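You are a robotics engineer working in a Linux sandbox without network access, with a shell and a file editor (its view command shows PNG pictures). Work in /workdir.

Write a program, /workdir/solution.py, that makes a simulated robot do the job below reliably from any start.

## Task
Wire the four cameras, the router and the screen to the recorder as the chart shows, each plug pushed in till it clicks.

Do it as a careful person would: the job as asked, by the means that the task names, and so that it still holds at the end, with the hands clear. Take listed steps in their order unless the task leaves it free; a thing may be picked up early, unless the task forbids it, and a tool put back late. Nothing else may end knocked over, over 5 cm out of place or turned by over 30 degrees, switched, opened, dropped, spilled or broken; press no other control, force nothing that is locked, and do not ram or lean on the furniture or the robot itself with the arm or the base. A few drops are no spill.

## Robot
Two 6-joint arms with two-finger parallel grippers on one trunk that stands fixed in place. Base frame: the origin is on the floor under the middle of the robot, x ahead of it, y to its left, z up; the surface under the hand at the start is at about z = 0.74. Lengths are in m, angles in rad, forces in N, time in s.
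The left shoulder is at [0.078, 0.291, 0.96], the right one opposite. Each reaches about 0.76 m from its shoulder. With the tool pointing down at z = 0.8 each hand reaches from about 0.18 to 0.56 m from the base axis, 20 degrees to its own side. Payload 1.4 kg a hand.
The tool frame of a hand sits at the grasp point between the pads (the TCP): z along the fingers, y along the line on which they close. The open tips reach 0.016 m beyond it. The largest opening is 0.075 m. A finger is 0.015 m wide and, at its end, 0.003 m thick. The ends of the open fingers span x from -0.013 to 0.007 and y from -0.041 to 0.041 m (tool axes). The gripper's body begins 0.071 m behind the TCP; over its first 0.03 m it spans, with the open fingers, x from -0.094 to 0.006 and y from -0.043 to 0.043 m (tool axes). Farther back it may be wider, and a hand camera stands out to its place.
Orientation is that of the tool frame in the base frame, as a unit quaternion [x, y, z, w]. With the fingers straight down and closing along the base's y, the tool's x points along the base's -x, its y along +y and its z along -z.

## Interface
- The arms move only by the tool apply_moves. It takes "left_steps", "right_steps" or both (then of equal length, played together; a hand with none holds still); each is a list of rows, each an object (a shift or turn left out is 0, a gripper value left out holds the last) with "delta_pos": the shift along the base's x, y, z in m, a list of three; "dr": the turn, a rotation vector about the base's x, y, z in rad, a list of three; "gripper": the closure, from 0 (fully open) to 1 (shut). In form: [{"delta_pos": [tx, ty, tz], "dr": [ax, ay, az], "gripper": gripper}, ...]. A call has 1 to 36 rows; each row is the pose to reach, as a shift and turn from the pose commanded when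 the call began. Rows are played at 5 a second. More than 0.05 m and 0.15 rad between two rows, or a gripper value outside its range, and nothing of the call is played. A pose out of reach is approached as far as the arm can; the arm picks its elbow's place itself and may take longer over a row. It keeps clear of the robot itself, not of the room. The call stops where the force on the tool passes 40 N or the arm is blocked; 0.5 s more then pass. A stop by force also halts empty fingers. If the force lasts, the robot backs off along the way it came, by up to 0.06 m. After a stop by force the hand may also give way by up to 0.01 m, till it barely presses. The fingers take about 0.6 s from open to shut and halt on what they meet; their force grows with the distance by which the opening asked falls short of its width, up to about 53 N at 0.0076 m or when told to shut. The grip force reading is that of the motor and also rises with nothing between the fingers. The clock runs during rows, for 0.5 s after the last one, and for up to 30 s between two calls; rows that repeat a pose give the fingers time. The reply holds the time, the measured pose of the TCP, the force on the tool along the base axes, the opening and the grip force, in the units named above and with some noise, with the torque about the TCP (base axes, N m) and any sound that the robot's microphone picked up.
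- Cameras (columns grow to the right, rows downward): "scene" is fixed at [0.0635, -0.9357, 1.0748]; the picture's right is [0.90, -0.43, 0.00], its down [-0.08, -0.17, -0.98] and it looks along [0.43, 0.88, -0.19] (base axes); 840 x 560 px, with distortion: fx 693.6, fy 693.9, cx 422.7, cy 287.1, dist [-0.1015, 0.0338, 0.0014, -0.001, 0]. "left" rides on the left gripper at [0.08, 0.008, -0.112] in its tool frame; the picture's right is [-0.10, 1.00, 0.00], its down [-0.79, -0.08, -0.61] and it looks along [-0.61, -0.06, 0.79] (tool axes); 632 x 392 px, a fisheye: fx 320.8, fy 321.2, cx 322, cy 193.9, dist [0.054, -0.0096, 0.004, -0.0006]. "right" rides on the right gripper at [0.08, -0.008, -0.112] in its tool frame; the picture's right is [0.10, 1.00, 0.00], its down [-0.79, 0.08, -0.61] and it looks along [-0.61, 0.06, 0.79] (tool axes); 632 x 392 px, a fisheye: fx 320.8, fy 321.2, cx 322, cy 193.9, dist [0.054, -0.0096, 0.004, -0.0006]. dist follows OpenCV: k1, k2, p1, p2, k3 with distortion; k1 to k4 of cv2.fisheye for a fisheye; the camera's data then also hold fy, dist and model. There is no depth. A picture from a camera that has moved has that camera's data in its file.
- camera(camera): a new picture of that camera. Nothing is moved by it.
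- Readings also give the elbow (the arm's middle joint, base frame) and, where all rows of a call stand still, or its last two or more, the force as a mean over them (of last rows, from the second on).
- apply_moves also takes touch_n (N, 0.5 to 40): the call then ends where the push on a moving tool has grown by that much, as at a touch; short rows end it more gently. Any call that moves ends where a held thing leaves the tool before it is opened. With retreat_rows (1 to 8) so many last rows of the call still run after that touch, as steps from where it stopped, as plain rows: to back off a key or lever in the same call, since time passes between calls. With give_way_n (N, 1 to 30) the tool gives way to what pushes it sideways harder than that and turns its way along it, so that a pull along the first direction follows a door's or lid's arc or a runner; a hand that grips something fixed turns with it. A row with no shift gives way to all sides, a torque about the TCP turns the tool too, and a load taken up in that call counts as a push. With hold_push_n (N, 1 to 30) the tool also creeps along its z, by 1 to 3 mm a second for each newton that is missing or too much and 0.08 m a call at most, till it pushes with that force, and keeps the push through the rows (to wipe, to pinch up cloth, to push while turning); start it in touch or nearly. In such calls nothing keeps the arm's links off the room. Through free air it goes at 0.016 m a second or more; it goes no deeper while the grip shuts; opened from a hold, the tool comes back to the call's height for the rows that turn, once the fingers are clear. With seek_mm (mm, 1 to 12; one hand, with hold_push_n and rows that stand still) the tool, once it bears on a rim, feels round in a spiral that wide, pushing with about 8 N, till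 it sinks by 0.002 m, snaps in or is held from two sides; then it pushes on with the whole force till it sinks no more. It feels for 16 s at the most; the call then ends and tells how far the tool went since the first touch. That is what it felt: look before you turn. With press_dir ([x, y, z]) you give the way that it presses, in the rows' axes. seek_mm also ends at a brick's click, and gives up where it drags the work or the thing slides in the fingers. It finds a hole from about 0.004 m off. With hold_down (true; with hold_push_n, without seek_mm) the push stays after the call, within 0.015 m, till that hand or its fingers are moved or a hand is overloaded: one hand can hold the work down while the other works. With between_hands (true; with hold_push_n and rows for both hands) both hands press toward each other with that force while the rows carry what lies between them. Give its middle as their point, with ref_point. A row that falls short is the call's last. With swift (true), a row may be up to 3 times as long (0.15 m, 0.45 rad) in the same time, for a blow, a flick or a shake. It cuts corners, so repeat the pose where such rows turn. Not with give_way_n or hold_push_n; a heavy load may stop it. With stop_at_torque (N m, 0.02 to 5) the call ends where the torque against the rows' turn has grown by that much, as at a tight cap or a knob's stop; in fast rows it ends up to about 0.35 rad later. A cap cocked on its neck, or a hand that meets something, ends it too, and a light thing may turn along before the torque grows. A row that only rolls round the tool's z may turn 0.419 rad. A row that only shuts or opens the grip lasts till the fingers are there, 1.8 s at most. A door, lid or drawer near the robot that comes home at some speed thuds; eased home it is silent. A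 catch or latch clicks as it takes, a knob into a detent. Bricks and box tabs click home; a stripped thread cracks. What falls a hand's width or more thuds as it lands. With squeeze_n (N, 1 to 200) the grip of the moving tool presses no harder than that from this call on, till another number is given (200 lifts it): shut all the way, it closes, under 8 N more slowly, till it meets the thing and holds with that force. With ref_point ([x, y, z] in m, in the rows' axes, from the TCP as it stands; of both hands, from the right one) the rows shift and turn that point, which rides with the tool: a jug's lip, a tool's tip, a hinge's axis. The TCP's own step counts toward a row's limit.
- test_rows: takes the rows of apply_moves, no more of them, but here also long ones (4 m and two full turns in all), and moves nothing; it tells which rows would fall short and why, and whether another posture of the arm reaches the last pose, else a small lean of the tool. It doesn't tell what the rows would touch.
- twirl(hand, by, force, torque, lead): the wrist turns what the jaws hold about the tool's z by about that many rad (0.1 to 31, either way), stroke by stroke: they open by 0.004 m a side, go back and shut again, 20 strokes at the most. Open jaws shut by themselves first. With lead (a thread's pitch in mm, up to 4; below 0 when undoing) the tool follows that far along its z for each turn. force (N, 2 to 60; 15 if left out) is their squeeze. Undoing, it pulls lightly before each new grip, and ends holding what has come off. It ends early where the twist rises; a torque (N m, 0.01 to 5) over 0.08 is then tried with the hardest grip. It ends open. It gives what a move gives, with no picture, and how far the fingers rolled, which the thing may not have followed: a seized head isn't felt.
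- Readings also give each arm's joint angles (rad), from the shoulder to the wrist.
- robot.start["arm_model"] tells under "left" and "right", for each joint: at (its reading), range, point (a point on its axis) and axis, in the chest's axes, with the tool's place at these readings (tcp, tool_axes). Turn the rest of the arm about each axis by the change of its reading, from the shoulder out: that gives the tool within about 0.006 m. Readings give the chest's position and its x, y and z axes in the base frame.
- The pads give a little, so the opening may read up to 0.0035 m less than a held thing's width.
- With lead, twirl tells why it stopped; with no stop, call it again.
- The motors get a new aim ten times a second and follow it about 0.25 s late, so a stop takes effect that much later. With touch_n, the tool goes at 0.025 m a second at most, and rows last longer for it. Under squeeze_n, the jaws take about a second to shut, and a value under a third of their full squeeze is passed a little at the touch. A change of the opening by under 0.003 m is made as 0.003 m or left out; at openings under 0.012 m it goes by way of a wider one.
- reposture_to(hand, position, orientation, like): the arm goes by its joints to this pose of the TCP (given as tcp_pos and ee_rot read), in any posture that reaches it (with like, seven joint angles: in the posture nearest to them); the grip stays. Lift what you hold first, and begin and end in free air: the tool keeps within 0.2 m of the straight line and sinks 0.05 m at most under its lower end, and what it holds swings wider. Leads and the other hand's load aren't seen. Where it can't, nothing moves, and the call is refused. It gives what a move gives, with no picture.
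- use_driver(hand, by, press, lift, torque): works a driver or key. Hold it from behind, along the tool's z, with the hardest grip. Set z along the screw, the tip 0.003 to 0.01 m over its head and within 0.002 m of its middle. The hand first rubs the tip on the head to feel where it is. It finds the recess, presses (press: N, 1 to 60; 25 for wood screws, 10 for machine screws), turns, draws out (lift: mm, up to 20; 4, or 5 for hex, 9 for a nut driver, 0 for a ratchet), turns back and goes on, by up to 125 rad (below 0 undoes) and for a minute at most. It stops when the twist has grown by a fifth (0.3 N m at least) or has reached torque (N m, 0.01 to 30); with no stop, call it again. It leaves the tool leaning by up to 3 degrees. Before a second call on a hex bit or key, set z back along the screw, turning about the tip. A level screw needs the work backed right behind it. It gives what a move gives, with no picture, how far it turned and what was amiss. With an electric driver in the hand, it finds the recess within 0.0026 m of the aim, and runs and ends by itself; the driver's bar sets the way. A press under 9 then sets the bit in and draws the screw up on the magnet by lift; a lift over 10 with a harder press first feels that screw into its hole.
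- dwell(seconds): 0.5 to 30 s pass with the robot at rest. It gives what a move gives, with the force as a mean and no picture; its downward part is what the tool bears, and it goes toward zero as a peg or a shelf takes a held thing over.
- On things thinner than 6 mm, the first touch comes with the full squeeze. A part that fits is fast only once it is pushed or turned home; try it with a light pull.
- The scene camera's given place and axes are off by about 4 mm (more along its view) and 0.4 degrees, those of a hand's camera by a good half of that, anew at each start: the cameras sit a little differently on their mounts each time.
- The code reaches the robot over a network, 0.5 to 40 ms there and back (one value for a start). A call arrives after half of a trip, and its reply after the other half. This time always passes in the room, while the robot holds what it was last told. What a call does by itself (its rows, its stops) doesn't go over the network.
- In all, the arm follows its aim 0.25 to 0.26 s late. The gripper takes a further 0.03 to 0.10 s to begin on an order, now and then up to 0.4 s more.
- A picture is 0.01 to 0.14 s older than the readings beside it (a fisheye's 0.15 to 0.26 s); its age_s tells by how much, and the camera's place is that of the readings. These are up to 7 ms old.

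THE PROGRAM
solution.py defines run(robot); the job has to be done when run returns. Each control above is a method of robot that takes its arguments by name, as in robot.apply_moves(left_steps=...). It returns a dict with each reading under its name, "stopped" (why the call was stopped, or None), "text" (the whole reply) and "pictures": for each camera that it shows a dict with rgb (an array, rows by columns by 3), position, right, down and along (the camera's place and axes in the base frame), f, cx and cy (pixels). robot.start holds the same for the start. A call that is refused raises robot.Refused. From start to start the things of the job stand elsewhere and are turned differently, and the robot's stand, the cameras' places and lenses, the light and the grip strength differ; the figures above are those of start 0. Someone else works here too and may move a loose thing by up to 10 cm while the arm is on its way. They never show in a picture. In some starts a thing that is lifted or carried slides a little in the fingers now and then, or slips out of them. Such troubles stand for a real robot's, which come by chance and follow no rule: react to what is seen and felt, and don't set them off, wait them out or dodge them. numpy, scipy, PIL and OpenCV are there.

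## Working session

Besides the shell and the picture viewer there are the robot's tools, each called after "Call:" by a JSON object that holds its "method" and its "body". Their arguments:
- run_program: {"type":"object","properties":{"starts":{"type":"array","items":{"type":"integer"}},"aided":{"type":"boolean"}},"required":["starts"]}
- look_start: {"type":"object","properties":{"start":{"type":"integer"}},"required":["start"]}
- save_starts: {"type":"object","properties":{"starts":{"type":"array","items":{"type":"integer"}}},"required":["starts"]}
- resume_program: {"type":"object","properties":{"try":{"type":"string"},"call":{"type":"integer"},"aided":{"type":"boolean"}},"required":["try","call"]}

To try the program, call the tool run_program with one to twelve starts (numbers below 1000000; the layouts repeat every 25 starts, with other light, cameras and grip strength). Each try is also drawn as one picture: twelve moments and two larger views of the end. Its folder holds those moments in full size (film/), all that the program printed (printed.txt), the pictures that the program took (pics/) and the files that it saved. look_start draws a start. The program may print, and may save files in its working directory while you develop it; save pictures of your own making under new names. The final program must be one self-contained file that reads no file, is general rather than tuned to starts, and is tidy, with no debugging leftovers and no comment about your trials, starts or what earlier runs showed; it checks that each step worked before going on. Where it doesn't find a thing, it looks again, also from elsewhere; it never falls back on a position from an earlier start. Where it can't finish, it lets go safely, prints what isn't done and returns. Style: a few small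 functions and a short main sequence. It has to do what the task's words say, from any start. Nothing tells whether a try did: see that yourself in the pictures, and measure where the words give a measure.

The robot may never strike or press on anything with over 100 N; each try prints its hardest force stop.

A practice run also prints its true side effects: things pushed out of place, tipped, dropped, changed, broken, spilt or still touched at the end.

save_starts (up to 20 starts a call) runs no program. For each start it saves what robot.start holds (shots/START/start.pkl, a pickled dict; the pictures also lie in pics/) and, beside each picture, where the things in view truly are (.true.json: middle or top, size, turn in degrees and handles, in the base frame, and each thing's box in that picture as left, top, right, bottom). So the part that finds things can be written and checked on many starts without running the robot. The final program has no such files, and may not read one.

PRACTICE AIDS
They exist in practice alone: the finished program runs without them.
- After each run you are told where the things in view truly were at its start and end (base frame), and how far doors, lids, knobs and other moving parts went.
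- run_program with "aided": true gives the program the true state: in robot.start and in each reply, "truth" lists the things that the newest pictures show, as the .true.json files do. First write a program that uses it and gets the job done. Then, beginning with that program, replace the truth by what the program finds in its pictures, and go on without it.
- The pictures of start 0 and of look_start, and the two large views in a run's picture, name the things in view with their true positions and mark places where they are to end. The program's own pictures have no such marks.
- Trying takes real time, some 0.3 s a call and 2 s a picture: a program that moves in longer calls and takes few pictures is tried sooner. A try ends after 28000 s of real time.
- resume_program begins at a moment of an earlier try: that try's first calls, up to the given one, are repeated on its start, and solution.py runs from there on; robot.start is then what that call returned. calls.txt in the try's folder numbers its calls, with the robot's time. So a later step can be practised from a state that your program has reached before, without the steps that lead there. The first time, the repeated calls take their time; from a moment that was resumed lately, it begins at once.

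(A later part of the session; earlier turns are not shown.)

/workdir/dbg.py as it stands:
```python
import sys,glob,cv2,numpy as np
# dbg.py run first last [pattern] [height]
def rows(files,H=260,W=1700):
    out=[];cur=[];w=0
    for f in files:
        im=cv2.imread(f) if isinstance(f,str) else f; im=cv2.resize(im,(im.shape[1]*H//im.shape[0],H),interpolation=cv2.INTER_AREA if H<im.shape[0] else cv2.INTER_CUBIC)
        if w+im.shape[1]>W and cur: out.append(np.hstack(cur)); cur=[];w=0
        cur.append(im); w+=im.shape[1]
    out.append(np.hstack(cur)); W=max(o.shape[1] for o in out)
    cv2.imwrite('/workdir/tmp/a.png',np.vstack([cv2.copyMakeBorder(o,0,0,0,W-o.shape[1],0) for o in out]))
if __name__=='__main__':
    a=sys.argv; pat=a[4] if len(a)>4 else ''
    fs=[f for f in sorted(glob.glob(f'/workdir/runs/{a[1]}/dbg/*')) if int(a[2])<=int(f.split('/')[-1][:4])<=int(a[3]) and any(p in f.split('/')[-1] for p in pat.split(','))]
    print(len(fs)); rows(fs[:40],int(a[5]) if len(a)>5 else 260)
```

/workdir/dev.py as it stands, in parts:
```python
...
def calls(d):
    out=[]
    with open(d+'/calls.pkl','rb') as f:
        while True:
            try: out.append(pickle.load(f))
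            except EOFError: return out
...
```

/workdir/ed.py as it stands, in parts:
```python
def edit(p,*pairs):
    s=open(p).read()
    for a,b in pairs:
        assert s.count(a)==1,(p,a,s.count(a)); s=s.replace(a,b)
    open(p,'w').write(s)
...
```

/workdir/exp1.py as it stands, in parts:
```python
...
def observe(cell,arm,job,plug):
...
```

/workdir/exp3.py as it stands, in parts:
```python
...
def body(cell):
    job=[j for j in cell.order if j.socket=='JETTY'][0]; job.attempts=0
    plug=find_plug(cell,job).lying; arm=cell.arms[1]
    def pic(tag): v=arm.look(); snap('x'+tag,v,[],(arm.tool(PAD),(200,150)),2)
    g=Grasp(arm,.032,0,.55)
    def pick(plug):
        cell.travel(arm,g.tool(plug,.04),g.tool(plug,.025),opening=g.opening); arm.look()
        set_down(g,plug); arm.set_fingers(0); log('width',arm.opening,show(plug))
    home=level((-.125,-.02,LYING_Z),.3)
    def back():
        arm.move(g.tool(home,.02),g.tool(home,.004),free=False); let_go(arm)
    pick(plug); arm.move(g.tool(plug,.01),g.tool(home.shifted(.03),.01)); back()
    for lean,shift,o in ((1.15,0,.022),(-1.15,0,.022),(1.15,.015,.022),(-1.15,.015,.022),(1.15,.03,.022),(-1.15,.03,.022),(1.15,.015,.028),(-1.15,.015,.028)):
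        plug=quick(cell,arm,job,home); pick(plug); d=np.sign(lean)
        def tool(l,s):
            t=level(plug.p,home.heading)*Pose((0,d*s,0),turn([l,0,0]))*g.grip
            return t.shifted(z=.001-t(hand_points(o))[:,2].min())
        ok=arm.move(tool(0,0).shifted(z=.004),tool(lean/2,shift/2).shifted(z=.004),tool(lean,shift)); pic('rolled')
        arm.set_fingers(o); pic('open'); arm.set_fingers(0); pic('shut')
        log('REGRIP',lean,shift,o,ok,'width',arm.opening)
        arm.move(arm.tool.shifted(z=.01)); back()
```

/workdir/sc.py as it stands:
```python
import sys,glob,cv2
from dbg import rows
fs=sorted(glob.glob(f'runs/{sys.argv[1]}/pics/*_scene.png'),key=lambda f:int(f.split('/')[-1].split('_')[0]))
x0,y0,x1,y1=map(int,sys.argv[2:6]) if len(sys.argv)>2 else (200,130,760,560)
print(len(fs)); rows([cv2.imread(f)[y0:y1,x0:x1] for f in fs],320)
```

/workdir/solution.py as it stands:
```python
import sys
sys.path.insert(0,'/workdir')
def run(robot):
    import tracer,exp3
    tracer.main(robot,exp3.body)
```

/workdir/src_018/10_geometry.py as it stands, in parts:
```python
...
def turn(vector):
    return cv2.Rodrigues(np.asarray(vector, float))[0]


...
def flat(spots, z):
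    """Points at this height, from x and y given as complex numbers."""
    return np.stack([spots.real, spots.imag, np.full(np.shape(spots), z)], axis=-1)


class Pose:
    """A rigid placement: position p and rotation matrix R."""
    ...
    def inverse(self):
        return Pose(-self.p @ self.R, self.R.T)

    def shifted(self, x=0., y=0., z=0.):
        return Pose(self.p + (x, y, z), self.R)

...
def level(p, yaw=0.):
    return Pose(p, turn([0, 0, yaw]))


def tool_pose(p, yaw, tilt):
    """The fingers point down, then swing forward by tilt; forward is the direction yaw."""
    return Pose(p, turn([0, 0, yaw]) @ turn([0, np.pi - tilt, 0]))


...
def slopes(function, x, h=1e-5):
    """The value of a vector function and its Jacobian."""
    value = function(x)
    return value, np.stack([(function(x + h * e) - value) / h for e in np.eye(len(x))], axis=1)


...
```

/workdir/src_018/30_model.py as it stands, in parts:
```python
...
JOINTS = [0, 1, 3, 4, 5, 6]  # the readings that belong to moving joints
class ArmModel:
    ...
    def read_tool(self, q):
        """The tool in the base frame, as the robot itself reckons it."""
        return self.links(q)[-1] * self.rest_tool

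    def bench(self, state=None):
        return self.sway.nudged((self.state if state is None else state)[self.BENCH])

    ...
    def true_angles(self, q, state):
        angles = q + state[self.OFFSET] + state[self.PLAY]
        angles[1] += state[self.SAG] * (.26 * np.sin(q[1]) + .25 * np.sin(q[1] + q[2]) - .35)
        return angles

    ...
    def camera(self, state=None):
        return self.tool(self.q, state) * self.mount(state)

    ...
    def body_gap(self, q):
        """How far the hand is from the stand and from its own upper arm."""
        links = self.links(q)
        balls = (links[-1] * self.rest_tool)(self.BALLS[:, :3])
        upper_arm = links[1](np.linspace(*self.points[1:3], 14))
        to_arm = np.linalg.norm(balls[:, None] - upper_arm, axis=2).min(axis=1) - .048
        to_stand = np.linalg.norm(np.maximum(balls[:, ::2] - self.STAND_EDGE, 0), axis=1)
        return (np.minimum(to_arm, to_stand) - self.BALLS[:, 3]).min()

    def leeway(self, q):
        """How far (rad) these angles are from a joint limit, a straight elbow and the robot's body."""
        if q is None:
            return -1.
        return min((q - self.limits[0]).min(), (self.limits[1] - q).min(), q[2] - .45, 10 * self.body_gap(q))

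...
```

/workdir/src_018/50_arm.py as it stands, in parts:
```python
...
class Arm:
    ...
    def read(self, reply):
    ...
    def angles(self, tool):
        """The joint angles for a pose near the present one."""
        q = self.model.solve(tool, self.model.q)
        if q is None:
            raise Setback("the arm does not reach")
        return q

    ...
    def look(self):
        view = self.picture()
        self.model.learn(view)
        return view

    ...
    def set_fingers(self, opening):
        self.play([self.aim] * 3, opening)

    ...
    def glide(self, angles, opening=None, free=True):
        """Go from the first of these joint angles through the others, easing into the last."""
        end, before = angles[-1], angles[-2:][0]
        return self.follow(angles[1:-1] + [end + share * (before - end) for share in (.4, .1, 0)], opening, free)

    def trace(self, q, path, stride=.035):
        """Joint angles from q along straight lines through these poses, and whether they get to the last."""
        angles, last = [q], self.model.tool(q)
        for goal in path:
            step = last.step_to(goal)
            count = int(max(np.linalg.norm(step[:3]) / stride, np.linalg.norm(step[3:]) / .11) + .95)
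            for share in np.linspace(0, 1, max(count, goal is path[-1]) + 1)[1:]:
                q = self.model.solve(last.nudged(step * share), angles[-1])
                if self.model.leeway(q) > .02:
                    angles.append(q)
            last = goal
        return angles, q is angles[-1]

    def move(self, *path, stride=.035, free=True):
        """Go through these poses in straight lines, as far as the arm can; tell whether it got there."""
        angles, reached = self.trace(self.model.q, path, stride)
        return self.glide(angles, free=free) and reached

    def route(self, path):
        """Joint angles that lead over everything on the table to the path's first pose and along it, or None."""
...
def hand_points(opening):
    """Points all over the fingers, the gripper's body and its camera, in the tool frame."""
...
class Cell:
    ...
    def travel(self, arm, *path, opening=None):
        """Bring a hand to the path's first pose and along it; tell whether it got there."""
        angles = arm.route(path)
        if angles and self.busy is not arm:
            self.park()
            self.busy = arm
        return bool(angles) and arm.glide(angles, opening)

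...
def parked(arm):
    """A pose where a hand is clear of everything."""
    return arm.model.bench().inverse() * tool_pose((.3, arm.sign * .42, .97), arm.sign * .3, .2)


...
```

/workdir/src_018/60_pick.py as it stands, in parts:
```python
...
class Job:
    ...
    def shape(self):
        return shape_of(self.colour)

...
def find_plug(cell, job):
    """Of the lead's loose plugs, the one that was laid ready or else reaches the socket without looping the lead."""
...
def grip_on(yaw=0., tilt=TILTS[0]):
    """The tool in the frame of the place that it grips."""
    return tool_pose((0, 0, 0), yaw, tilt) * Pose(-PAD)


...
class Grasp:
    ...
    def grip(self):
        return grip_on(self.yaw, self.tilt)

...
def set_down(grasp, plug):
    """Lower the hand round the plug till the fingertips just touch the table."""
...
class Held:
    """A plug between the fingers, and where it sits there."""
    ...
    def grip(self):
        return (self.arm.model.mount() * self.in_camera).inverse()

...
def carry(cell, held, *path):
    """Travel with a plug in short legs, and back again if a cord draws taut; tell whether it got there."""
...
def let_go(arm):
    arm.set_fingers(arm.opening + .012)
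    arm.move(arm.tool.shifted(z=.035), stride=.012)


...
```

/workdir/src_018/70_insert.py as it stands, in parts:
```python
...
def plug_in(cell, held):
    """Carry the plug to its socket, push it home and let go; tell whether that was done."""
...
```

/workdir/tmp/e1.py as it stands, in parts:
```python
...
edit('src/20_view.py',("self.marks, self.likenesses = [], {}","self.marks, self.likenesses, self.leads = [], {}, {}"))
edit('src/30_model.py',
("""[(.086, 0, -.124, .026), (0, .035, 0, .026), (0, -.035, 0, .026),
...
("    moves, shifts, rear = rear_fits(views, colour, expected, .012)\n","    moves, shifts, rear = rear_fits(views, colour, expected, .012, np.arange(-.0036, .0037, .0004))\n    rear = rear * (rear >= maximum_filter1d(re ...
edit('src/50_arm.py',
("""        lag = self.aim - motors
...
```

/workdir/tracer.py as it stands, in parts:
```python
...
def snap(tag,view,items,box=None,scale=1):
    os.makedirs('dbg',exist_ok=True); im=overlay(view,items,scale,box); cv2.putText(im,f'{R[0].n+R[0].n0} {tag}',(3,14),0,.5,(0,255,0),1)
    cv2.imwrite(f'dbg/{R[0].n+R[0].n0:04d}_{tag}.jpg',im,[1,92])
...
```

```bash
cd /workdir && cat > e.py <<'E'
from ed import *
edit('src/30_model.py',
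('''        """How far the hand is from the stand and from its own upper arm."""
        links = self.links(q)
        balls = (links[-1] * self.rest_tool)(self.BALLS[:, :3])
        upper_arm = links[1](np.linspace(*self.points[1:3], 14))
        to_arm = np.linalg.norm(balls[:, None] - upper_arm, axis=2).min(axis=1) - .048
        to_stand = np.linalg.norm(np.maximum(balls[:, ::2] - self.STAND_EDGE, 0), axis=1)
''','''        """How far the hand is from the stand and from its own upper arm, both as read and in truth."""
        links = self.links(q)
        tools = links[-1] * self.rest_tool, self.read_tool(self.true_angles(q, self.state))
        balls = np.array([tool(self.BALLS[:, :3]) for tool in tools])
        upper_arm = links[1](np.linspace(*self.points[1:3], 14))
        to_arm = np.linalg.norm(balls[:, :, None] - upper_arm, axis=3).min(axis=2) - .048
        to_stand = np.linalg.norm(np.maximum(balls[..., ::2] - self.STAND_EDGE, 0), axis=2)
'''))
edit('src/50_arm.py',
('''                if self.model.leeway(q) > .02:
                    angles.append(q)
''','''                if self.model.leeway(q) > .02:
                    angles.append(q)
                elif q is not None and self.model.body_gap(q) < min(0, self.model.body_gap(angles[0])) - .002:
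                    return angles, False
'''))
E
python3 e.py; sh build.sh
python3 - <<'E'
import re
s=open('/workdir/exp3.py').read()
s=s.replace("cell.travel(arm,g.tool(plug,.04),g.tool(plug,.025),opening=g.opening); arm.look()","assert cell.travel(arm,g.tool(plug,.04),g.tool(plug,.025),opening=g.opening); arm.look()")
s=s.replace("    pick(plug); arm.move(g.tool(plug,.01),g.tool(home.shifted(.03),.01)); back()","    g.tilt=.2; pick(plug); arm.move(g.tool(plug,.01),g.tool(home.shifted(.03),.01)); back(); g.tilt=.5")
s=s.replace("(-.125,-.02","(-.115,-.02")
open('/workdir/exp3.py','w').write(s)
E
python3 - <<'E'
# true gap to the stand over run 018
from dev import *
import glob
for d in sorted(glob.glob('runs/018_*')):
    f=sorted(glob.glob(d+'/state_*'),key=lambda f:int(f.split('_')[-1][:-4]))[-1]; cell,_=pickle.load(open(f,'rb')); out=[]
    for n,(name,kw,r) in enumerate(calls(d)):
        for arm in cell.arms:
            if arm.side+'_steps' in kw:
                g=arm.model.body_gap(np.array(r[arm.side+'_joint angles'])[JOINTS])
                if g<0: out.append(f'{n}{arm.side[0]}:{g*1000:.0f}')
    print(d,[np.degrees(a.model.state[3:6]).round(1) for a in cell.arms],*out[:22])
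E
```

```text
runs/018_start26 [array([-2.1,  1.7, -4. ]), array([1.3, 1.7, 2.7])]
runs/018_start27 [array([ 3.3, -1.1,  0.7]), array([1.5, 1.8, 1.6])]
runs/018_start29 [array([-1.2, -1. ,  1.1]), array([ 1.4,  1.6, -0.7])]
runs/018_start31 [array([-1.3,  1. ,  0.5]), array([ 1. , -1.7, -2.1])]
runs/018_start32 [array([ 2.3, -0.7,  0.4]), array([-1.8, -1.5, -1.7])]
runs/018_start35 [array([ 4.2, -2.3,  1.9]), array([2. , 0.9, 1.9])]
runs/018_start36 [array([-0.4,  1.5, -0. ]), array([-2.4,  1.2,  0.6])]
runs/018_start37 [array([-1.5,  0.8,  1.8]), array([-0.7,  1. , -2.7])]
runs/018_start41 [array([1.1, 2. , 3.3]), array([ 2.7,  1.5, -0.7])]
runs/018_start45 [array([ 1.3, -2.9, -2.8]), array([ 5.9,  0.6, -1.1])] 394r:-0 397r:-1 448r:-9 454r:-3 455r:-3 465r:-4 480r:-1
runs/018_start47 [array([ 2.3, -1.3,  0.1]), array([-1.1, -0.1, -1.9])]
runs/018_start49 [array([0.8, 0.3, 2.5]), array([-0.4, -1.1, -5.1])] 166l:-2
```

Call:
{"method": "resume_program", "body": {"try": "018_start45", "call": 821}}

```text
start 45: the program ran to its end; ended at 1438 s after 142 calls; force stops 0; side effects: none; picture: runs/022_start45/film.png
truly, at the start (base frame, m): blue lead middle [0.215, 0.019, 0.743]; blue plug middle [0.211, -0.132, 0.746], turned -174.0 degrees; blue plug middle [0.251, -0.127, 0.746], turned -174.0 degrees; yellow lead middle [0.382, -0.397, 0.745]; yellow plug middle [0.346, -0.255, 0.746], turned 7.0 degrees; yellow plug middle [0.374, -0.244, 0.746], turned 1.0 degrees; green lead middle [0.293, -0.343, 0.743]; green plug middle [0.254, -0.194, 0.746], turned 8.0 degrees; green plug middle [0.295, -0.195, 0.746], turned 7.0 degrees; red lead middle [0.377, 0.032, 0.744]; red plug middle [0.333, -0.112, 0.746], turned 169.0 degrees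; red plug middle [0.369, -0.118, 0.746], turned 178.0 degrees; white lead middle [0.423, 0.013, 0.744]; white plug middle [0.428, -0.138, 0.746], turned -176.0 degrees; white plug middle [0.464, -0.131, 0.746], turned -170.0 degrees; black lead middle [0.421, -0.453, 0.743]
truly, at the end (base frame, m): blue lead middle [0.406, -0.031, 0.774]; blue plug middle [0.486, -0.121, 0.785], turned -91.0 degrees; blue plug middle [0.486, 0.1, 0.785], turned -89.0 degrees; yellow lead middle [0.374, 0.002, 0.77]; yellow plug middle [0.486, 0.174, 0.785], turned -88.0 degrees; yellow plug middle [0.486, -0.167, 0.785], turned -90.0 degrees; green lead middle [0.377, -0.392, 0.763]; green plug middle [0.486, -0.214, 0.785], turned -88.0 degrees; green plug middle [0.486, -0.574, 0.785], turned -92.0 degrees; red lead middle [0.415, -0.169, 0.76]; red plug middle [0.37, -0.228, 0.748], turned -70.0 degrees; red plug middle [0.486, -0.258, 0.785], turned -92.0 degrees; white lead middle [0.342, -0.019, 0.759]; white plug middle [0.486, -0.075, 0.785], turned -90.0 degrees; white plug middle [0.486, 0.012, 0.785], turned -90.0 degrees; black lead middle [0.342, -0.363, 0.756]
```

```bash
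cd /workdir && grep -v "trace error" runs/022_start45/out.txt | sed 's/np.float64//g' | cut -c1-160 | grep -v -E "spot|refined"; python3 dbg.py 022_start45 830 1100 _x 190
```

```text
[ 829 1242.4] width 0.0122 [-175.1  -20.6    6.4] ypr[-11.9   0.    0. ]
[ 839 1257.2] width 0.0122 [-105.   -19.1    6.4] ypr[18.6  0.   0. ]
[ 840 1261.0]    off [  5. -40.  29. -13. -76.   4.] [-8.1, 2.2, 10.7] tcp [-107.5  -23.6   40.1]
[ 845 1263.8] REGRIP 1.15 0 0.022 True width 0.0
[ 855 1280.5] width 0.0122 [-122.1   -7.1    6.4] ypr[6.2 0.  0. ]
[ 856 1284.5]    off [ -4. -13.  22. -46.  -3. -36.] [-1.3, -2.5, 2.5] tcp [-129.2    0.2   20.9]
[ 861 1287.3] REGRIP -1.15 0 0.022 True width 0.012
[ 871 1303.9] width 0.0122 [-123.6  -18.1    6.4] ypr[7. 0. 0.]
[ 877 1310.6] REGRIP 1.15 0.015 0.022 True width 0.0
[ 887 1327.2] width 0.0122 [-135.9    5.5    6.3] ypr[1.7 0.  0. ]
[ 893 1334.2] REGRIP -1.15 0.015 0.022 True width 0.0122
[ 903 1350.6] width 0.012 [-126.7  -23.4    6.4] ypr[10.9  0.   0. ]
[ 909 1357.2] REGRIP 1.15 0.03 0.022 True width 0.0
[ 919 1373.6] width 0.0122 [-140.3   19.2    6.3] ypr[2.3 0.  0. ]
[ 925 1380.6] REGRIP -1.15 0.03 0.022 True width 0.0122
[ 936 1398.3] width 0.0122 [-124.6  -25.2    6.4] ypr[5.4 0.  0. ]
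[ 942 1405.0] REGRIP 1.15 0.015 0.028 True width 0.0
[ 953 1422.8] width 0.0122 [-135.3   -3.1    6.4] ypr[-1.  0.  0.]
[ 959 1429.7] REGRIP -1.15 0.015 0.028 True width 0.0
[ 963 1437.7] END real 484 cpu 7 missing ?
24
```

View /workdir/tmp/a.png

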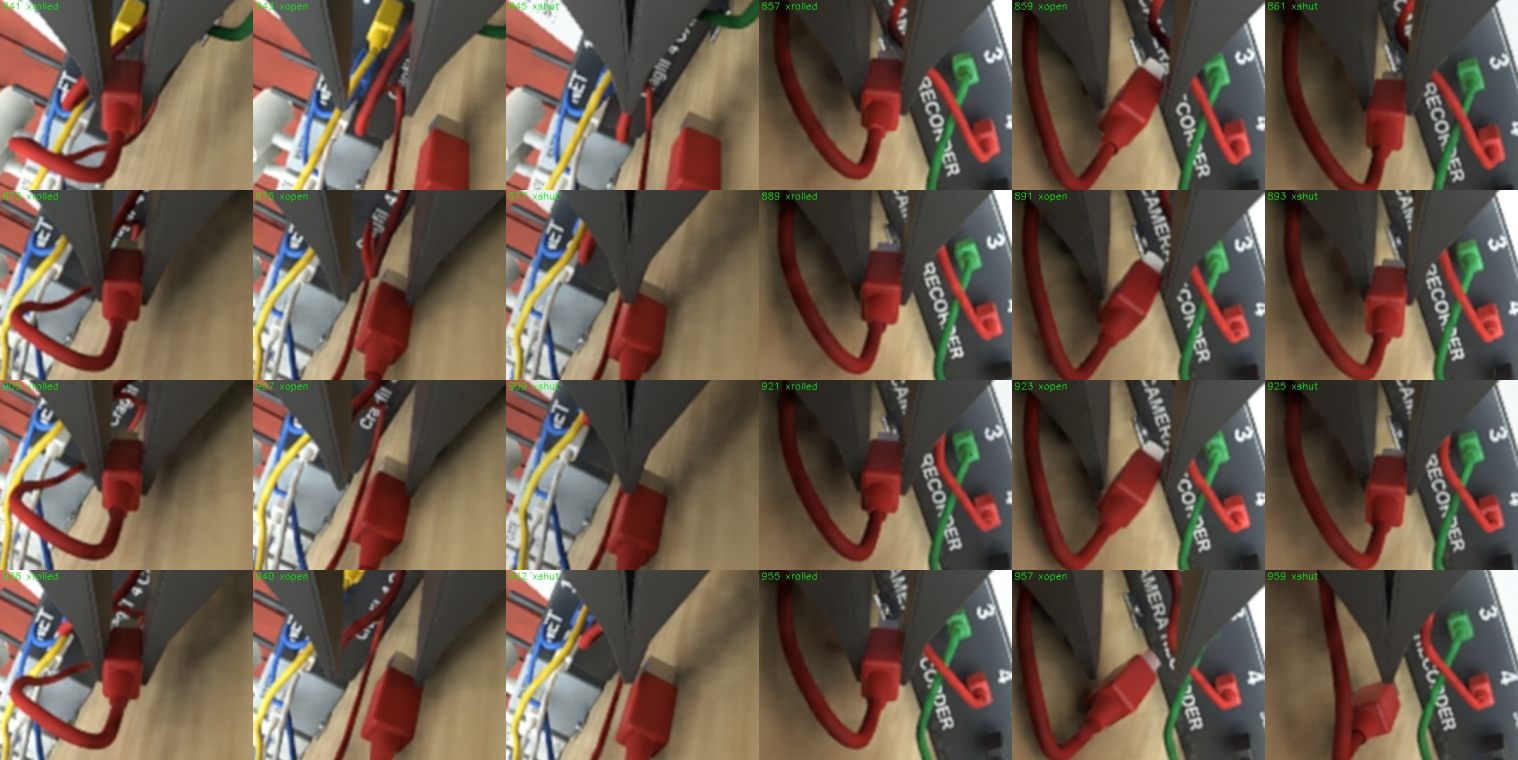

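```bash
cd /workdir && cat > exp4.py <<'E'
from exp3 import *
def body(cell):
    job=[j for j in cell.order if j.socket=='JETTY'][0]; job.attempts=0
    plug=find_plug(cell,job).lying; arm=cell.arms[1]; sc=lambda: arm.robot.camera(camera='scene')
    g=Grasp(arm,.032,0,.2)
    def pick(plug):
        assert cell.travel(arm,g.tool(plug,.04),g.tool(plug,.025),opening=g.opening); arm.look()
        set_down(g,plug); arm.set_fingers(0); log('width',arm.opening)
    anchor=complex(-.04,SOCKET_Y['4']); a=-1.8
    def at(r,z,yaw): return level(flat(anchor+r*np.exp(1j*a),z),yaw)*g.grip
    def force():
        J=slopes(lambda q: arm.model.tool(q)(PAD),arm.model.q)[1]
        return np.linalg.lstsq((J/arm.STIFFNESS).T/arm.LAG[:,None].clip(.006),arm.lag/arm.LAG.clip(.006),rcond=None)[0]
    pick(plug); arm.move(g.tool(plug,.04))
    assert cell.travel(arm,at(.36,.05,a)); sc()
    for r in np.arange(.42,.6,.01):
        ok=arm.move(at(r,.05,a),free=False); f=force(); log('r %.2f'%r,ok,'%.3f'%abs(arm.tool.spot-anchor),f,arm.lag*100,arm.reply['right_ft_force'])
        if -f[1]>3.5 or not ok: break
    sc()
    arm.move(at(r-.05,.03,a),at(r-.1,.012,a)); sc(); let_go(arm); sc()
    cell.last_seen['red']=arm.tool.spot
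    plug=find_plug(cell,job).lying; observe(cell,arm,job,plug); cell.travel(arm,tool_pose((-.15,0,.2),0,.3)); sc()
E
sed -i 's/exp3/exp4/g' solution.py; cat > o.sh <<'E'
#!/bin/sh
r=$(ls runs | tail -1); grep -v "trace error" runs/$r/out.txt | sed 's/np.float64//g; s/  */ /g' | cut -c1-${2:-160} | grep -v -E "${1:-spot|refined}"
E
chmod +x o.sh
```

```text
(no output)
```

Call:
{"method": "resume_program", "body": {"try": "018_start45", "call": 821}}

```text
start 45: the program ran to its end; ended at 1289 s after 40 calls; force stops 0; side effects: none; picture: runs/023_start45/film.png
truly, at the start (base frame, m): blue lead middle [0.215, 0.019, 0.743]; blue plug middle [0.211, -0.132, 0.746], turned -174.0 degrees; blue plug middle [0.251, -0.127, 0.746], turned -174.0 degrees; yellow lead middle [0.382, -0.397, 0.745]; yellow plug middle [0.346, -0.255, 0.746], turned 7.0 degrees; yellow plug middle [0.374, -0.244, 0.746], turned 1.0 degrees; green lead middle [0.293, -0.343, 0.743]; green plug middle [0.254, -0.194, 0.746], turned 8.0 degrees; green plug middle [0.295, -0.195, 0.746], turned 7.0 degrees; red lead middle [0.377, 0.032, 0.744]; red plug middle [0.333, -0.112, 0.746], turned 169.0 degrees; red plug middle [0.369, -0.118, 0.746], turned 178.0 degrees; white lead middle [0.423, 0.013, 0.744]; white plug middle [0.428, -0.138, 0.746], turned -176.0 degrees; white plug middle [0.464, -0.131, 0.746], turned -170.0 degrees; black lead middle [0.421, -0.453, 0.743]
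truly, at the end (base frame, m): blue lead middle [0.406, -0.03, 0.774]; blue plug middle [0.486, -0.121, 0.785], turned -91.0 degrees; blue plug middle [0.486, 0.1, 0.785], turned -89.0 degrees; yellow lead middle [0.369, 0.004, 0.769]; yellow plug middle [0.486, 0.174, 0.785], turned -88.0 degrees; yellow plug middle [0.486, -0.166, 0.785], turned -92.0 degrees; green lead middle [0.376, -0.396, 0.762]; green plug middle [0.486, -0.214, 0.785], turned -88.0 degrees; green plug middle [0.486, -0.574, 0.785], turned -92.0 degrees; red lead middle [0.367, -0.426, 0.765]; red plug middle [0.364, -0.665, 0.748], turned 44.0 degrees; red plug middle [0.486, -0.259, 0.785], turned -89.0 degrees; white lead middle [0.344, -0.015, 0.758]; white plug middle [0.486, -0.075, 0.785], turned -90.0 degrees; white plug middle [0.486, 0.012, 0.785], turned -90.0 degrees; black lead middle [0.342, -0.362, 0.756]
```

```bash
cd /workdir && ./o.sh; python3 sc.py 023_start45
```

```text
[ 831 1244.4] width 0.0122
[ 835 1251.7] r 0.42 True 0.418 [ 0.2 0.2 -0.4] [-0.7 1. -0.1 0.1 -1.1 -1.1] [0.0, 1.0, -0.4]
[ 836 1253.0] r 0.43 True 0.428 [0.1 0.4 0.2] [-0.7 1.4 -0.6 0.6 -1.3 -1.2] [-2.6, 4.6, 0.5]
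[ 837 1254.3] r 0.44 True 0.438 [ 0.1 0.3 -0.1] [-0.7 1.2 -0.3 0.5 -1.2 -1.2] [-3.4, 5.9, -0.5]
[ 838 1255.7] r 0.45 True 0.447 [-0. 0.4 0.8] [-0.7 1.4 -0.9 0.7 -1. -1.3] [-4.6, 6.2, -0.2]
[ 839 1257.0] r 0.46 True 0.458 [0.1 0.4 0.5] [-0.6 1.4 -0.9 0.7 -0.9 -0.3] [-1.4, 2.1, 0.8]
[ 840 1258.3] r 0.47 True 0.467 [-0.2 0.7 2.2] [-0.8 2.1 -2.1 1.6 -1.1 -0.7] [-3.8, 6.8, -0.1]
[ 841 1259.6] r 0.48 True 0.477 [-0.1 0.5 1.3] [-0.8 1.7 -1.4 1.2 -0.9 -0.5] [-4.0, 6.7, -1.8]
[ 842 1261.0] r 0.49 True 0.486 [-0.2 0.5 1.7] [-0.9 1.9 -1.8 1.3 -0.8 -0.7] [-4.3, 7.9, -0.5]
[ 843 1262.3] r 0.50 True 0.496 [-0.4 0.7 2.8] [-0.9 2.4 -2.7 1.8 -0.8 -0.8] [-4.1, 7.4, -1.0]
[ 844 1263.6] r 0.51 True 0.506 [-0.4 0.5 2.3] [-0.9 2.1 -2.4 1.5 -0.6 -1. ] [-4.5, 7.4, -0.9]
[ 845 1265.0] move failed right [-157.6 -573. 61.8] ypr[ 76.9 11.5 180. ]
[ 845 1265.0] r 0.52 False 0.506 [ 0.2 0.1 -0.5] [-0.5 1.3 -0.3 -0. -0.8 -0.7] [-1.9, 1.0, 1.3]
[ 859 1284.5] roll [((0.49), 89), ((0.45), 61), ((0.37), 49), ((0.34), 9), ((0.32), 153), ((0.31), 97)] [-134.4 -474.7 8.4] ypr[-62.5 -0.3 89.5]
[ 861 1289.2] END real 102 cpu 3 missing ?
5
```

View /workdir/tmp/a.png

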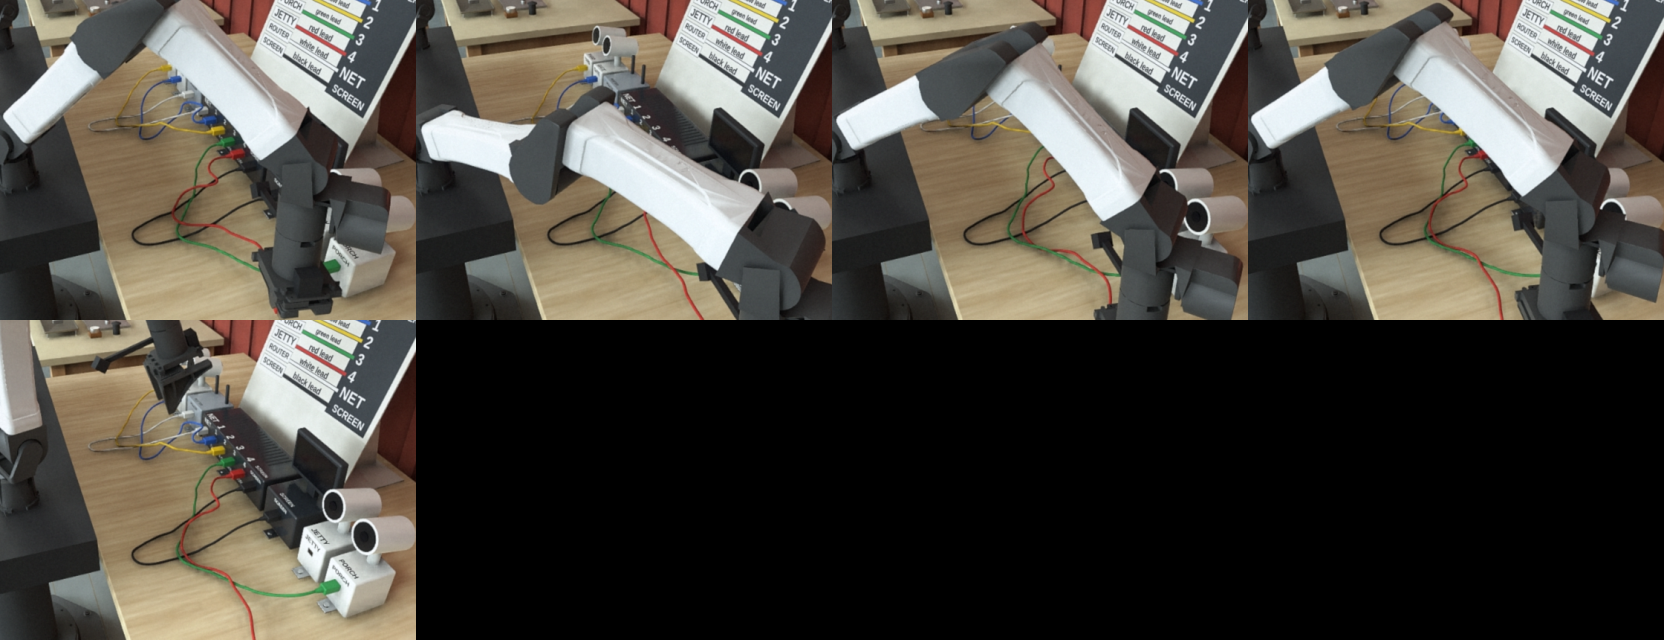

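```bash
cd /workdir && cat > exp5.py <<'E'
from exp3 import *
def body(cell):
    job=[j for j in cell.order if j.socket=='JETTY'][0]; job.attempts=0
    plug=find_plug(cell,job).lying; arm=cell.arms[1]; sc=lambda: arm.robot.camera(camera='scene')
    g=Grasp(arm,.032,0,.15)
    def pick(plug):
        assert cell.travel(arm,g.tool(plug,.04),g.tool(plug,.025),opening=g.opening); arm.look()
        set_down(g,plug); arm.set_fingers(0); log('width',arm.opening)
    home=level((-.14,-.03,LYING_Z),.2)
    def tool(l):
        t=home*Pose(R=turn([l,0,0]))*g.grip
        return t.shifted(z=.002-t(hand_points(.03))[:,2].min())
    def see():
        cell.last_seen['red']=arm.tool.spot; p=observe(cell,arm,job,find_plug(cell,job).lying); sc(); return p
    pick(plug); log(arm.move(tool(0).shifted(z=.005),tool(-.6),tool(-1.15))); sc()
    for k in range(2): arm.read(arm.robot.dwell(seconds=30))
    sc(); let_go(arm); plug=see()
    for d in (1,-1):
        pick(plug); arm.move(g.tool(plug,.04))
        up=lambda yaw: level((-.12,-.1,.27),yaw)*g.grip
        log(arm.move(up(0),up(d*1),up(d*1.9))); sc()
        log(arm.move(up(d*1),up(0),tool(0).shifted(z=.03),tool(0))); let_go(arm); plug=see()
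E
sed -i 's/exp4/exp5/g' solution.py
```

```text
(no output)
```

Call:
{"method": "resume_program", "body": {"try": "018_start45", "call": 821}}

```text
start 45: the program ran to its end; ended at 1407 s after 77 calls; force stops 0; side effects: none; picture: runs/024_start45/film.png
truly, at the start (base frame, m): blue lead middle [0.215, 0.019, 0.743]; blue plug middle [0.211, -0.132, 0.746], turned -174.0 degrees; blue plug middle [0.251, -0.127, 0.746], turned -174.0 degrees; yellow lead middle [0.382, -0.397, 0.745]; yellow plug middle [0.346, -0.255, 0.746], turned 7.0 degrees; yellow plug middle [0.374, -0.244, 0.746], turned 1.0 degrees; green lead middle [0.293, -0.343, 0.743]; green plug middle [0.254, -0.194, 0.746], turned 8.0 degrees; green plug middle [0.295, -0.195, 0.746], turned 7.0 degrees; red lead middle [0.377, 0.032, 0.744]; red plug middle [0.333, -0.112, 0.746], turned 169.0 degrees; red plug middle [0.369, -0.118, 0.746], turned 178.0 degrees; white lead middle [0.423, 0.013, 0.744]; white plug middle [0.428, -0.138, 0.746], turned -176.0 degrees; white plug middle [0.464, -0.131, 0.746], turned -170.0 degrees; black lead middle [0.421, -0.453, 0.743]
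truly, at the end (base frame, m): blue lead middle [0.406, -0.031, 0.773]; blue plug middle [0.486, -0.121, 0.785], turned -91.0 degrees; blue plug middle [0.486, 0.1, 0.785], turned -89.0 degrees; yellow lead middle [0.368, 0.007, 0.767]; yellow plug middle [0.486, 0.174, 0.785], turned -88.0 degrees; yellow plug middle [0.486, -0.166, 0.784], turned -92.0 degrees; green lead middle [0.377, -0.393, 0.764]; green plug middle [0.486, -0.214, 0.785], turned -88.0 degrees; green plug middle [0.486, -0.574, 0.785], turned -92.0 degrees; red lead middle [0.391, -0.172, 0.762]; red plug middle [0.356, -0.222, 0.748], turned -51.0 degrees; red plug middle [0.486, -0.259, 0.785], turned -90.0 degrees; white lead middle [0.344, -0.015, 0.758]; white plug middle [0.486, -0.075, 0.785], turned -90.0 degrees; white plug middle [0.486, 0.012, 0.785], turned -90.0 degrees; black lead middle [0.342, -0.366, 0.757]
```

```bash
cd /workdir && ./o.sh; python3 sc.py 024_start45
```

```text
[ 831 1244.2] width 0.0122
[ 832 1248.3] True
[ 850 1328.3] roll [((0.91), 90), ((0.9), 91), ((0.53), 146), ((0.51), 19), ((0.51), 19), ((0.45), 58)] [-137.1 -38.6 8.1] ypr[ 0.2 0.5 90.4]
[ 856 1335.9] width 0.0122
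[ 858 1343.8] True
[ 860 1350.4] True
[ 874 1368.1] roll [((0.92), 89), ((0.91), 91), ((0.53), 145), ((0.5), 18), ((0.5), 18), ((0.42), 60)] [-141.1 -31.6 8.2] ypr[11.8 0.6 89.9]
[ 879 1374.8] width 0.0122
[ 881 1382.7] True
[ 883 1389.3] True
[ 897 1407.0] roll [((0.92), 90), ((0.91), 90), ((0.55), 146), ((0.53), 37), ((0.48), 161), ((0.42), 123)] [-144.4 -31.8 8.1] ypr[10. 0.6 90.4]
[ 898 1407.0] END real 453 cpu 7 missing ?
7
```

View /workdir/tmp/a.png

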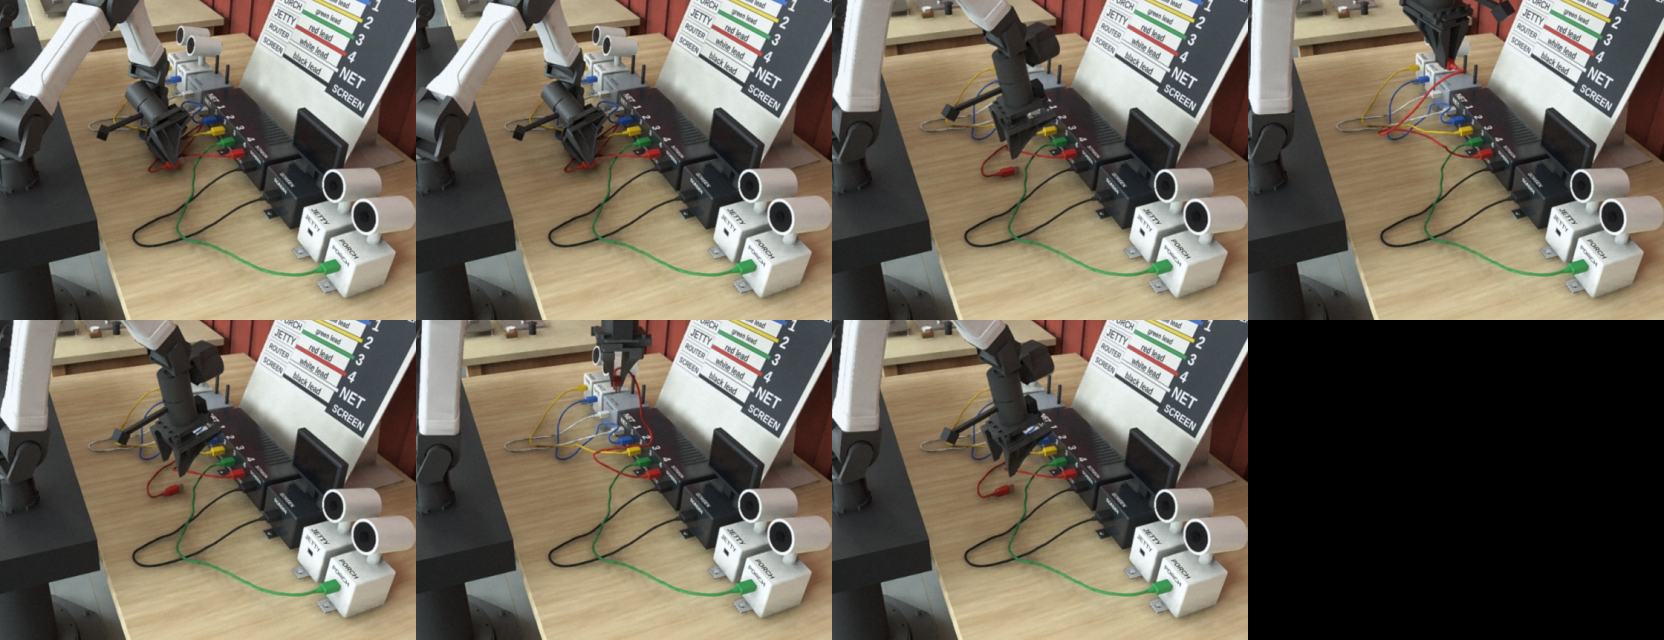

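```bash
cd /workdir && cat > t30.py <<'E'
from dev import *
from scipy.optimize import minimize
cell,i=pickle.load(open('runs/018_start45/state_821.pkl','rb'))
np.set_printoptions(precision=2)
H,T=cell.arms
for a in cell.arms: a.model.state[:6]=0
def helper(roll,tilt): return Pose(R=turn([roll,0,0]))*Pose((.02,0,0))*grip_on(0,tilt)
def parts(v,r0,r1,ht):
    P=T.model.bench().inverse()*Pose(v[:3],Rotation.from_euler('ZYX',v[3:]).as_matrix())
    return [T.leeway(P*grip_on(0,t)) for t in (.3,.76)]+[H.leeway(P*Pose((d,0,0))*helper(r,ht)) for r in (r0,r1) for d in (0,.05)]
rng=np.random.default_rng(0)
for ht in (-1.57,):
  for r0,r1 in ((0,1.57),(0,-1.57),(3.14,1.57),(3.14,4.71)):
    for z in (.88,.95):
      best=[]
      for k in range(250):
        v=np.r_[rng.uniform(.28,.38),rng.uniform(-.08,.0),z,rng.uniform(0,2),rng.uniform(-1,.3),rng.uniform(-.8,.8)]
        best.append((min(parts(v,r0,r1,ht)),k,v))
      s,_,v=max(best); print(ht,r0,r1,'%.2f'%s,v,np.array(parts(v,r0,r1,ht)),sum(b[0]>.1 for b in best))
E
time python3 t30.py
```

```text
-1.57 0 1.57 -0.31 [ 0.32 -0.08  0.88  1.86 -0.69 -0.37] [ 0.48  0.15 -0.31 -0.25 -0.14 -0.18] 0
-1.57 0 1.57 -0.26 [ 0.29 -0.02  0.95  0.88 -0.67 -0.75] [ 0.48  0.09  0.02 -0.26  0.07 -0.1 ] 0
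-1.57 0 -1.57 0.27 [ 0.38 -0.01  0.88  1.3  -0.31 -0.63] [0.8  0.41 0.27 0.28 0.28 0.27] 13
-1.57 0 -1.57 0.33 [ 0.32 -0.01  0.95  1.38 -0.56 -0.29] [0.75 0.33 0.45 0.53 0.57 0.54] 15
-1.57 3.14 1.57 0.31 [ 0.32 -0.02  0.88  1.65 -0.39  0.47] [0.34 0.31 0.62 0.52 0.47 0.33] 4
-1.57 3.14 1.57 0.19 [ 0.29 -0.02  0.95  1.76 -0.55  0.15] [0.62 0.24 0.83 0.83 0.28 0.19] 1
-1.57 3.14 4.71 0.46 [ 0.38 -0.03  0.88  1.46 -0.48  0.06] [0.9  0.51 0.54 0.49 0.5  0.46] 35
-1.57 3.14 4.71 0.52 [ 0.38 -0.06  0.95  1.74 -0.23 -0.09] [0.58 0.58 0.7  0.6  0.61 0.52] 29
real	0m51.420s
user	0m51.285s
sys	0m0.116s
```

```bash
cd /workdir && cat > exp6.py <<'E'
from exp3 import *
def end_on(arm,shape,roll,back=0.):
    return Pose(R=turn([roll*arm.sign,0,0]))*tool_pose((shape.half[0]+.018+back,0,0),np.pi,np.pi/2)
def body(cell):
    job=[j for j in cell.order if j.socket=='JETTY'][0]; job.attempts=0
    plug=find_plug(cell,job).lying; H,arm=cell.arms; sc=lambda: arm.robot.camera(camera='scene')
    def pic(tag):
        for a in (arm,H): v=a.look(); snap('x'+tag,v,[],(a.tool(PAD),(160,130)),2)
        sc()
    g=Grasp(arm,.032,0,.25)
    assert cell.travel(arm,g.tool(plug,.04),g.tool(plug,.025),opening=g.opening); arm.look()
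    set_down(g,plug); between=Pose(arm.tool.inverse()(plug.p+(0,0,.0015))*(1,0,1),g.grip.R.T); arm.set_fingers(0); log('width',arm.opening)
    arm.move(g.tool(plug,.04)); held=Held(job,g,plug,between)
    P=arm.model.bench().inverse()*Pose((.36,-.04,.91),turn([0,0,1.57])@turn([0,-.4,0]))
    assert carry(cell,held,P*held.grip); arm.move(P*held.grip)
    P=arm.tool*held.grip.inverse()
    r=H.route([P*end_on(H,job.shape,0,.05)]); assert r and H.glide(r,.026); pic('far')
    for b in (.02,.01,0):
        ok=H.move(P*end_on(H,job.shape,0,b),stride=.01); log('approach',b,ok,(P.inverse()*H.tool).p*1000)
        if not ok: pic('stop'); return
    pic('near'); H.set_fingers(0); log('H',H.opening,H.squeeze); arm.set_fingers(.032); pic('held')
    log(H.move(P*end_on(H,job.shape,np.pi/2)),(P.inverse()*H.tool).p*1000); pic('rolled')
    g=Grasp(arm,.032); log(arm.move(P*g.grip),arm.move(P*g.grip)); pic('tilted'); arm.set_fingers(0); log('T',arm.opening)
    H.set_fingers(.026); log(H.move(P*end_on(H,job.shape,np.pi/2,.06))); H.glide(H.route([parked(H)]))
    held=Held(job,g,plug,g.grip.inverse())
    plug_in(cell,held)
E
sed -i 's/exp5/exp6/g' solution.py
```

```text
(no output)
```

Call:
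{"method": "resume_program", "body": {"try": "018_start45", "call": 821}}

```text
start 45: the program ran to its end; ended at 1330 s after 81 calls; force stops 0; side effects: none; picture: runs/025_start45/film.png
truly, at the start (base frame, m): blue lead middle [0.215, 0.019, 0.743]; blue plug middle [0.211, -0.132, 0.746], turned -174.0 degrees; blue plug middle [0.251, -0.127, 0.746], turned -174.0 degrees; yellow lead middle [0.382, -0.397, 0.745]; yellow plug middle [0.346, -0.255, 0.746], turned 7.0 degrees; yellow plug middle [0.374, -0.244, 0.746], turned 1.0 degrees; green lead middle [0.293, -0.343, 0.743]; green plug middle [0.254, -0.194, 0.746], turned 8.0 degrees; green plug middle [0.295, -0.195, 0.746], turned 7.0 degrees; red lead middle [0.377, 0.032, 0.744]; red plug middle [0.333, -0.112, 0.746], turned 169.0 degrees; red plug middle [0.369, -0.118, 0.746], turned 178.0 degrees; white lead middle [0.423, 0.013, 0.744]; white plug middle [0.428, -0.138, 0.746], turned -176.0 degrees; white plug middle [0.464, -0.131, 0.746], turned -170.0 degrees; black lead middle [0.421, -0.453, 0.743]
truly, at the end (base frame, m): blue lead middle [0.406, -0.03, 0.774]; blue plug middle [0.486, -0.121, 0.785], turned -91.0 degrees; blue plug middle [0.486, 0.1, 0.785], turned -89.0 degrees; yellow lead middle [0.369, 0.005, 0.769]; yellow plug middle [0.486, 0.174, 0.785], turned -88.0 degrees; yellow plug middle [0.486, -0.166, 0.785], turned -92.0 degrees; green lead middle [0.377, -0.392, 0.764]; green plug middle [0.486, -0.214, 0.785], turned -88.0 degrees; green plug middle [0.486, -0.574, 0.785], turned -92.0 degrees; red lead middle [0.38, -0.377, 0.782]; red plug middle [0.486, -0.5, 0.785], turned 90.0 degrees; red plug middle [0.486, -0.259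, 0.785], turned -90.0 degrees; white lead middle [0.343, -0.015, 0.758]; white plug middle [0.486, -0.075, 0.785], turned -90.0 degrees; white plug middle [0.486, 0.012, 0.785], turned -90.0 degrees; black lead middle [0.342, -0.365, 0.757]
```

```bash
cd /workdir && ./o.sh "spot|refined" 400; python3 - <<'E'
import glob,cv2
from dbg import rows
r='runs/025_start45'
fs=sorted(glob.glob(r+'/pics/*_scene.png'),key=lambda f:int(f.split('/')[-1].split('_')[0]))
rows([cv2.imread(f)[60:400,250:650] for f in fs]+sorted(glob.glob(r+'/dbg/*_x*')),230)
E
```

```text
[ 831 1244.1] width 0.0122
[ 832 1245.6] shut 0.0122 57.2 pad [-1. 0. -2.8] tilt 0.25 tipz 42.3
[ 843 1264.2] approach 0.02 True [50.5 0.1 1. ]
[ 844 1265.5] approach 0.01 True [42.7 -0.3 0.2]
[ 845 1267.1] approach 0 True [32.1 -1.4 1.9]
[ 849 1268.5] H 0.0068 57.1
[ 854 1274.2] True [31. 0.2 -1.1]
[ 859 1277.8] True True
[ 863 1279.4] T 0.015
[ 865 1282.3] True
[ 866 1285.8] shut 0.015 56.6 pad [-0. 0. 0.] tilt 0.76 tipz 123.0
[ 872 1292.4] measure 0.48 [-1. 0.9 -3.2] [-0.3 -0.9 0.3] pad [ 1.1 -0.9 3.1] tilt 0.75
[ 881 1305.7] felt -2.8
[ 883 1308.4] slip [ 0.1 -0. 0.3] marks 4 nose [ -4.6 -308.5 46.9]
[ 885 1311.0] slip [-0. 0. -0.] marks 4 nose [ -3.3 -308.6 44.6]
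[ 887 1313.6] slip [ 0.1 -0. 0.3] marks 4 nose [ -4.2 -310. 45.9]
[ 889 1316.3] slip [ 0.1 -0. 0.3] marks 4 nose [ -3.6 -309.6 47.1]
[ 890 1319.3] enter True (0, 0.001) [ 3.7 -0.1 1.1] [-7.7, 2.4, 3.0]
[ 891 1319.3] slip [ 0.1 -0. 0.3] marks 3 nose [ 4.1 -309.4 45.1]
[ 892 1320.8] push 6 nose [ 6. -308.8 45.9] ang [0.2 0. 0.3] [-4.9, 0.4, -0.3]
[ 893 1320.8] slip [-0. 0. -0.] marks 3 nose [ 5.8 -309.3 45.2]
[ 894 1322.2] push 10 nose [ 7.7 -307.1 45. ] ang [0.7 0. 0. ] [-13.1, 2.1, 2.1]
[ 895 1322.2] slip [-0. 0. -0.] marks 3 nose [ 7.9 -309.1 45.1]
[ 896 1323.7] push 13 nose [ 10.3 -307.8 45. ] ang [ 0.2 -0.2 0.2] [-17.8, 2.9, 1.2]
[ 897 1323.7] slip [-0. 0. -0.] marks 3 nose [ 10.3 -309.2 45. ]
 [#898 t=1325.1] {'heard': 'snap'}
[ 898 1325.1] push 16 nose [ 12.4 -308.2 46.1] ang [ 0.4 -0.1 0.2] [-20.4, 2.3, 0.7]
[ 899 1326.6] push 0 nose [ 14.1 -311.5 44. ] ang [-0.5 0.6 0. ] [0.1, -0.5, 0.0]
[ 899 1326.6] press True [14.1 -2.1 -1. ]
[ 902 1329.7] END real 202 cpu 4 missing ?
```

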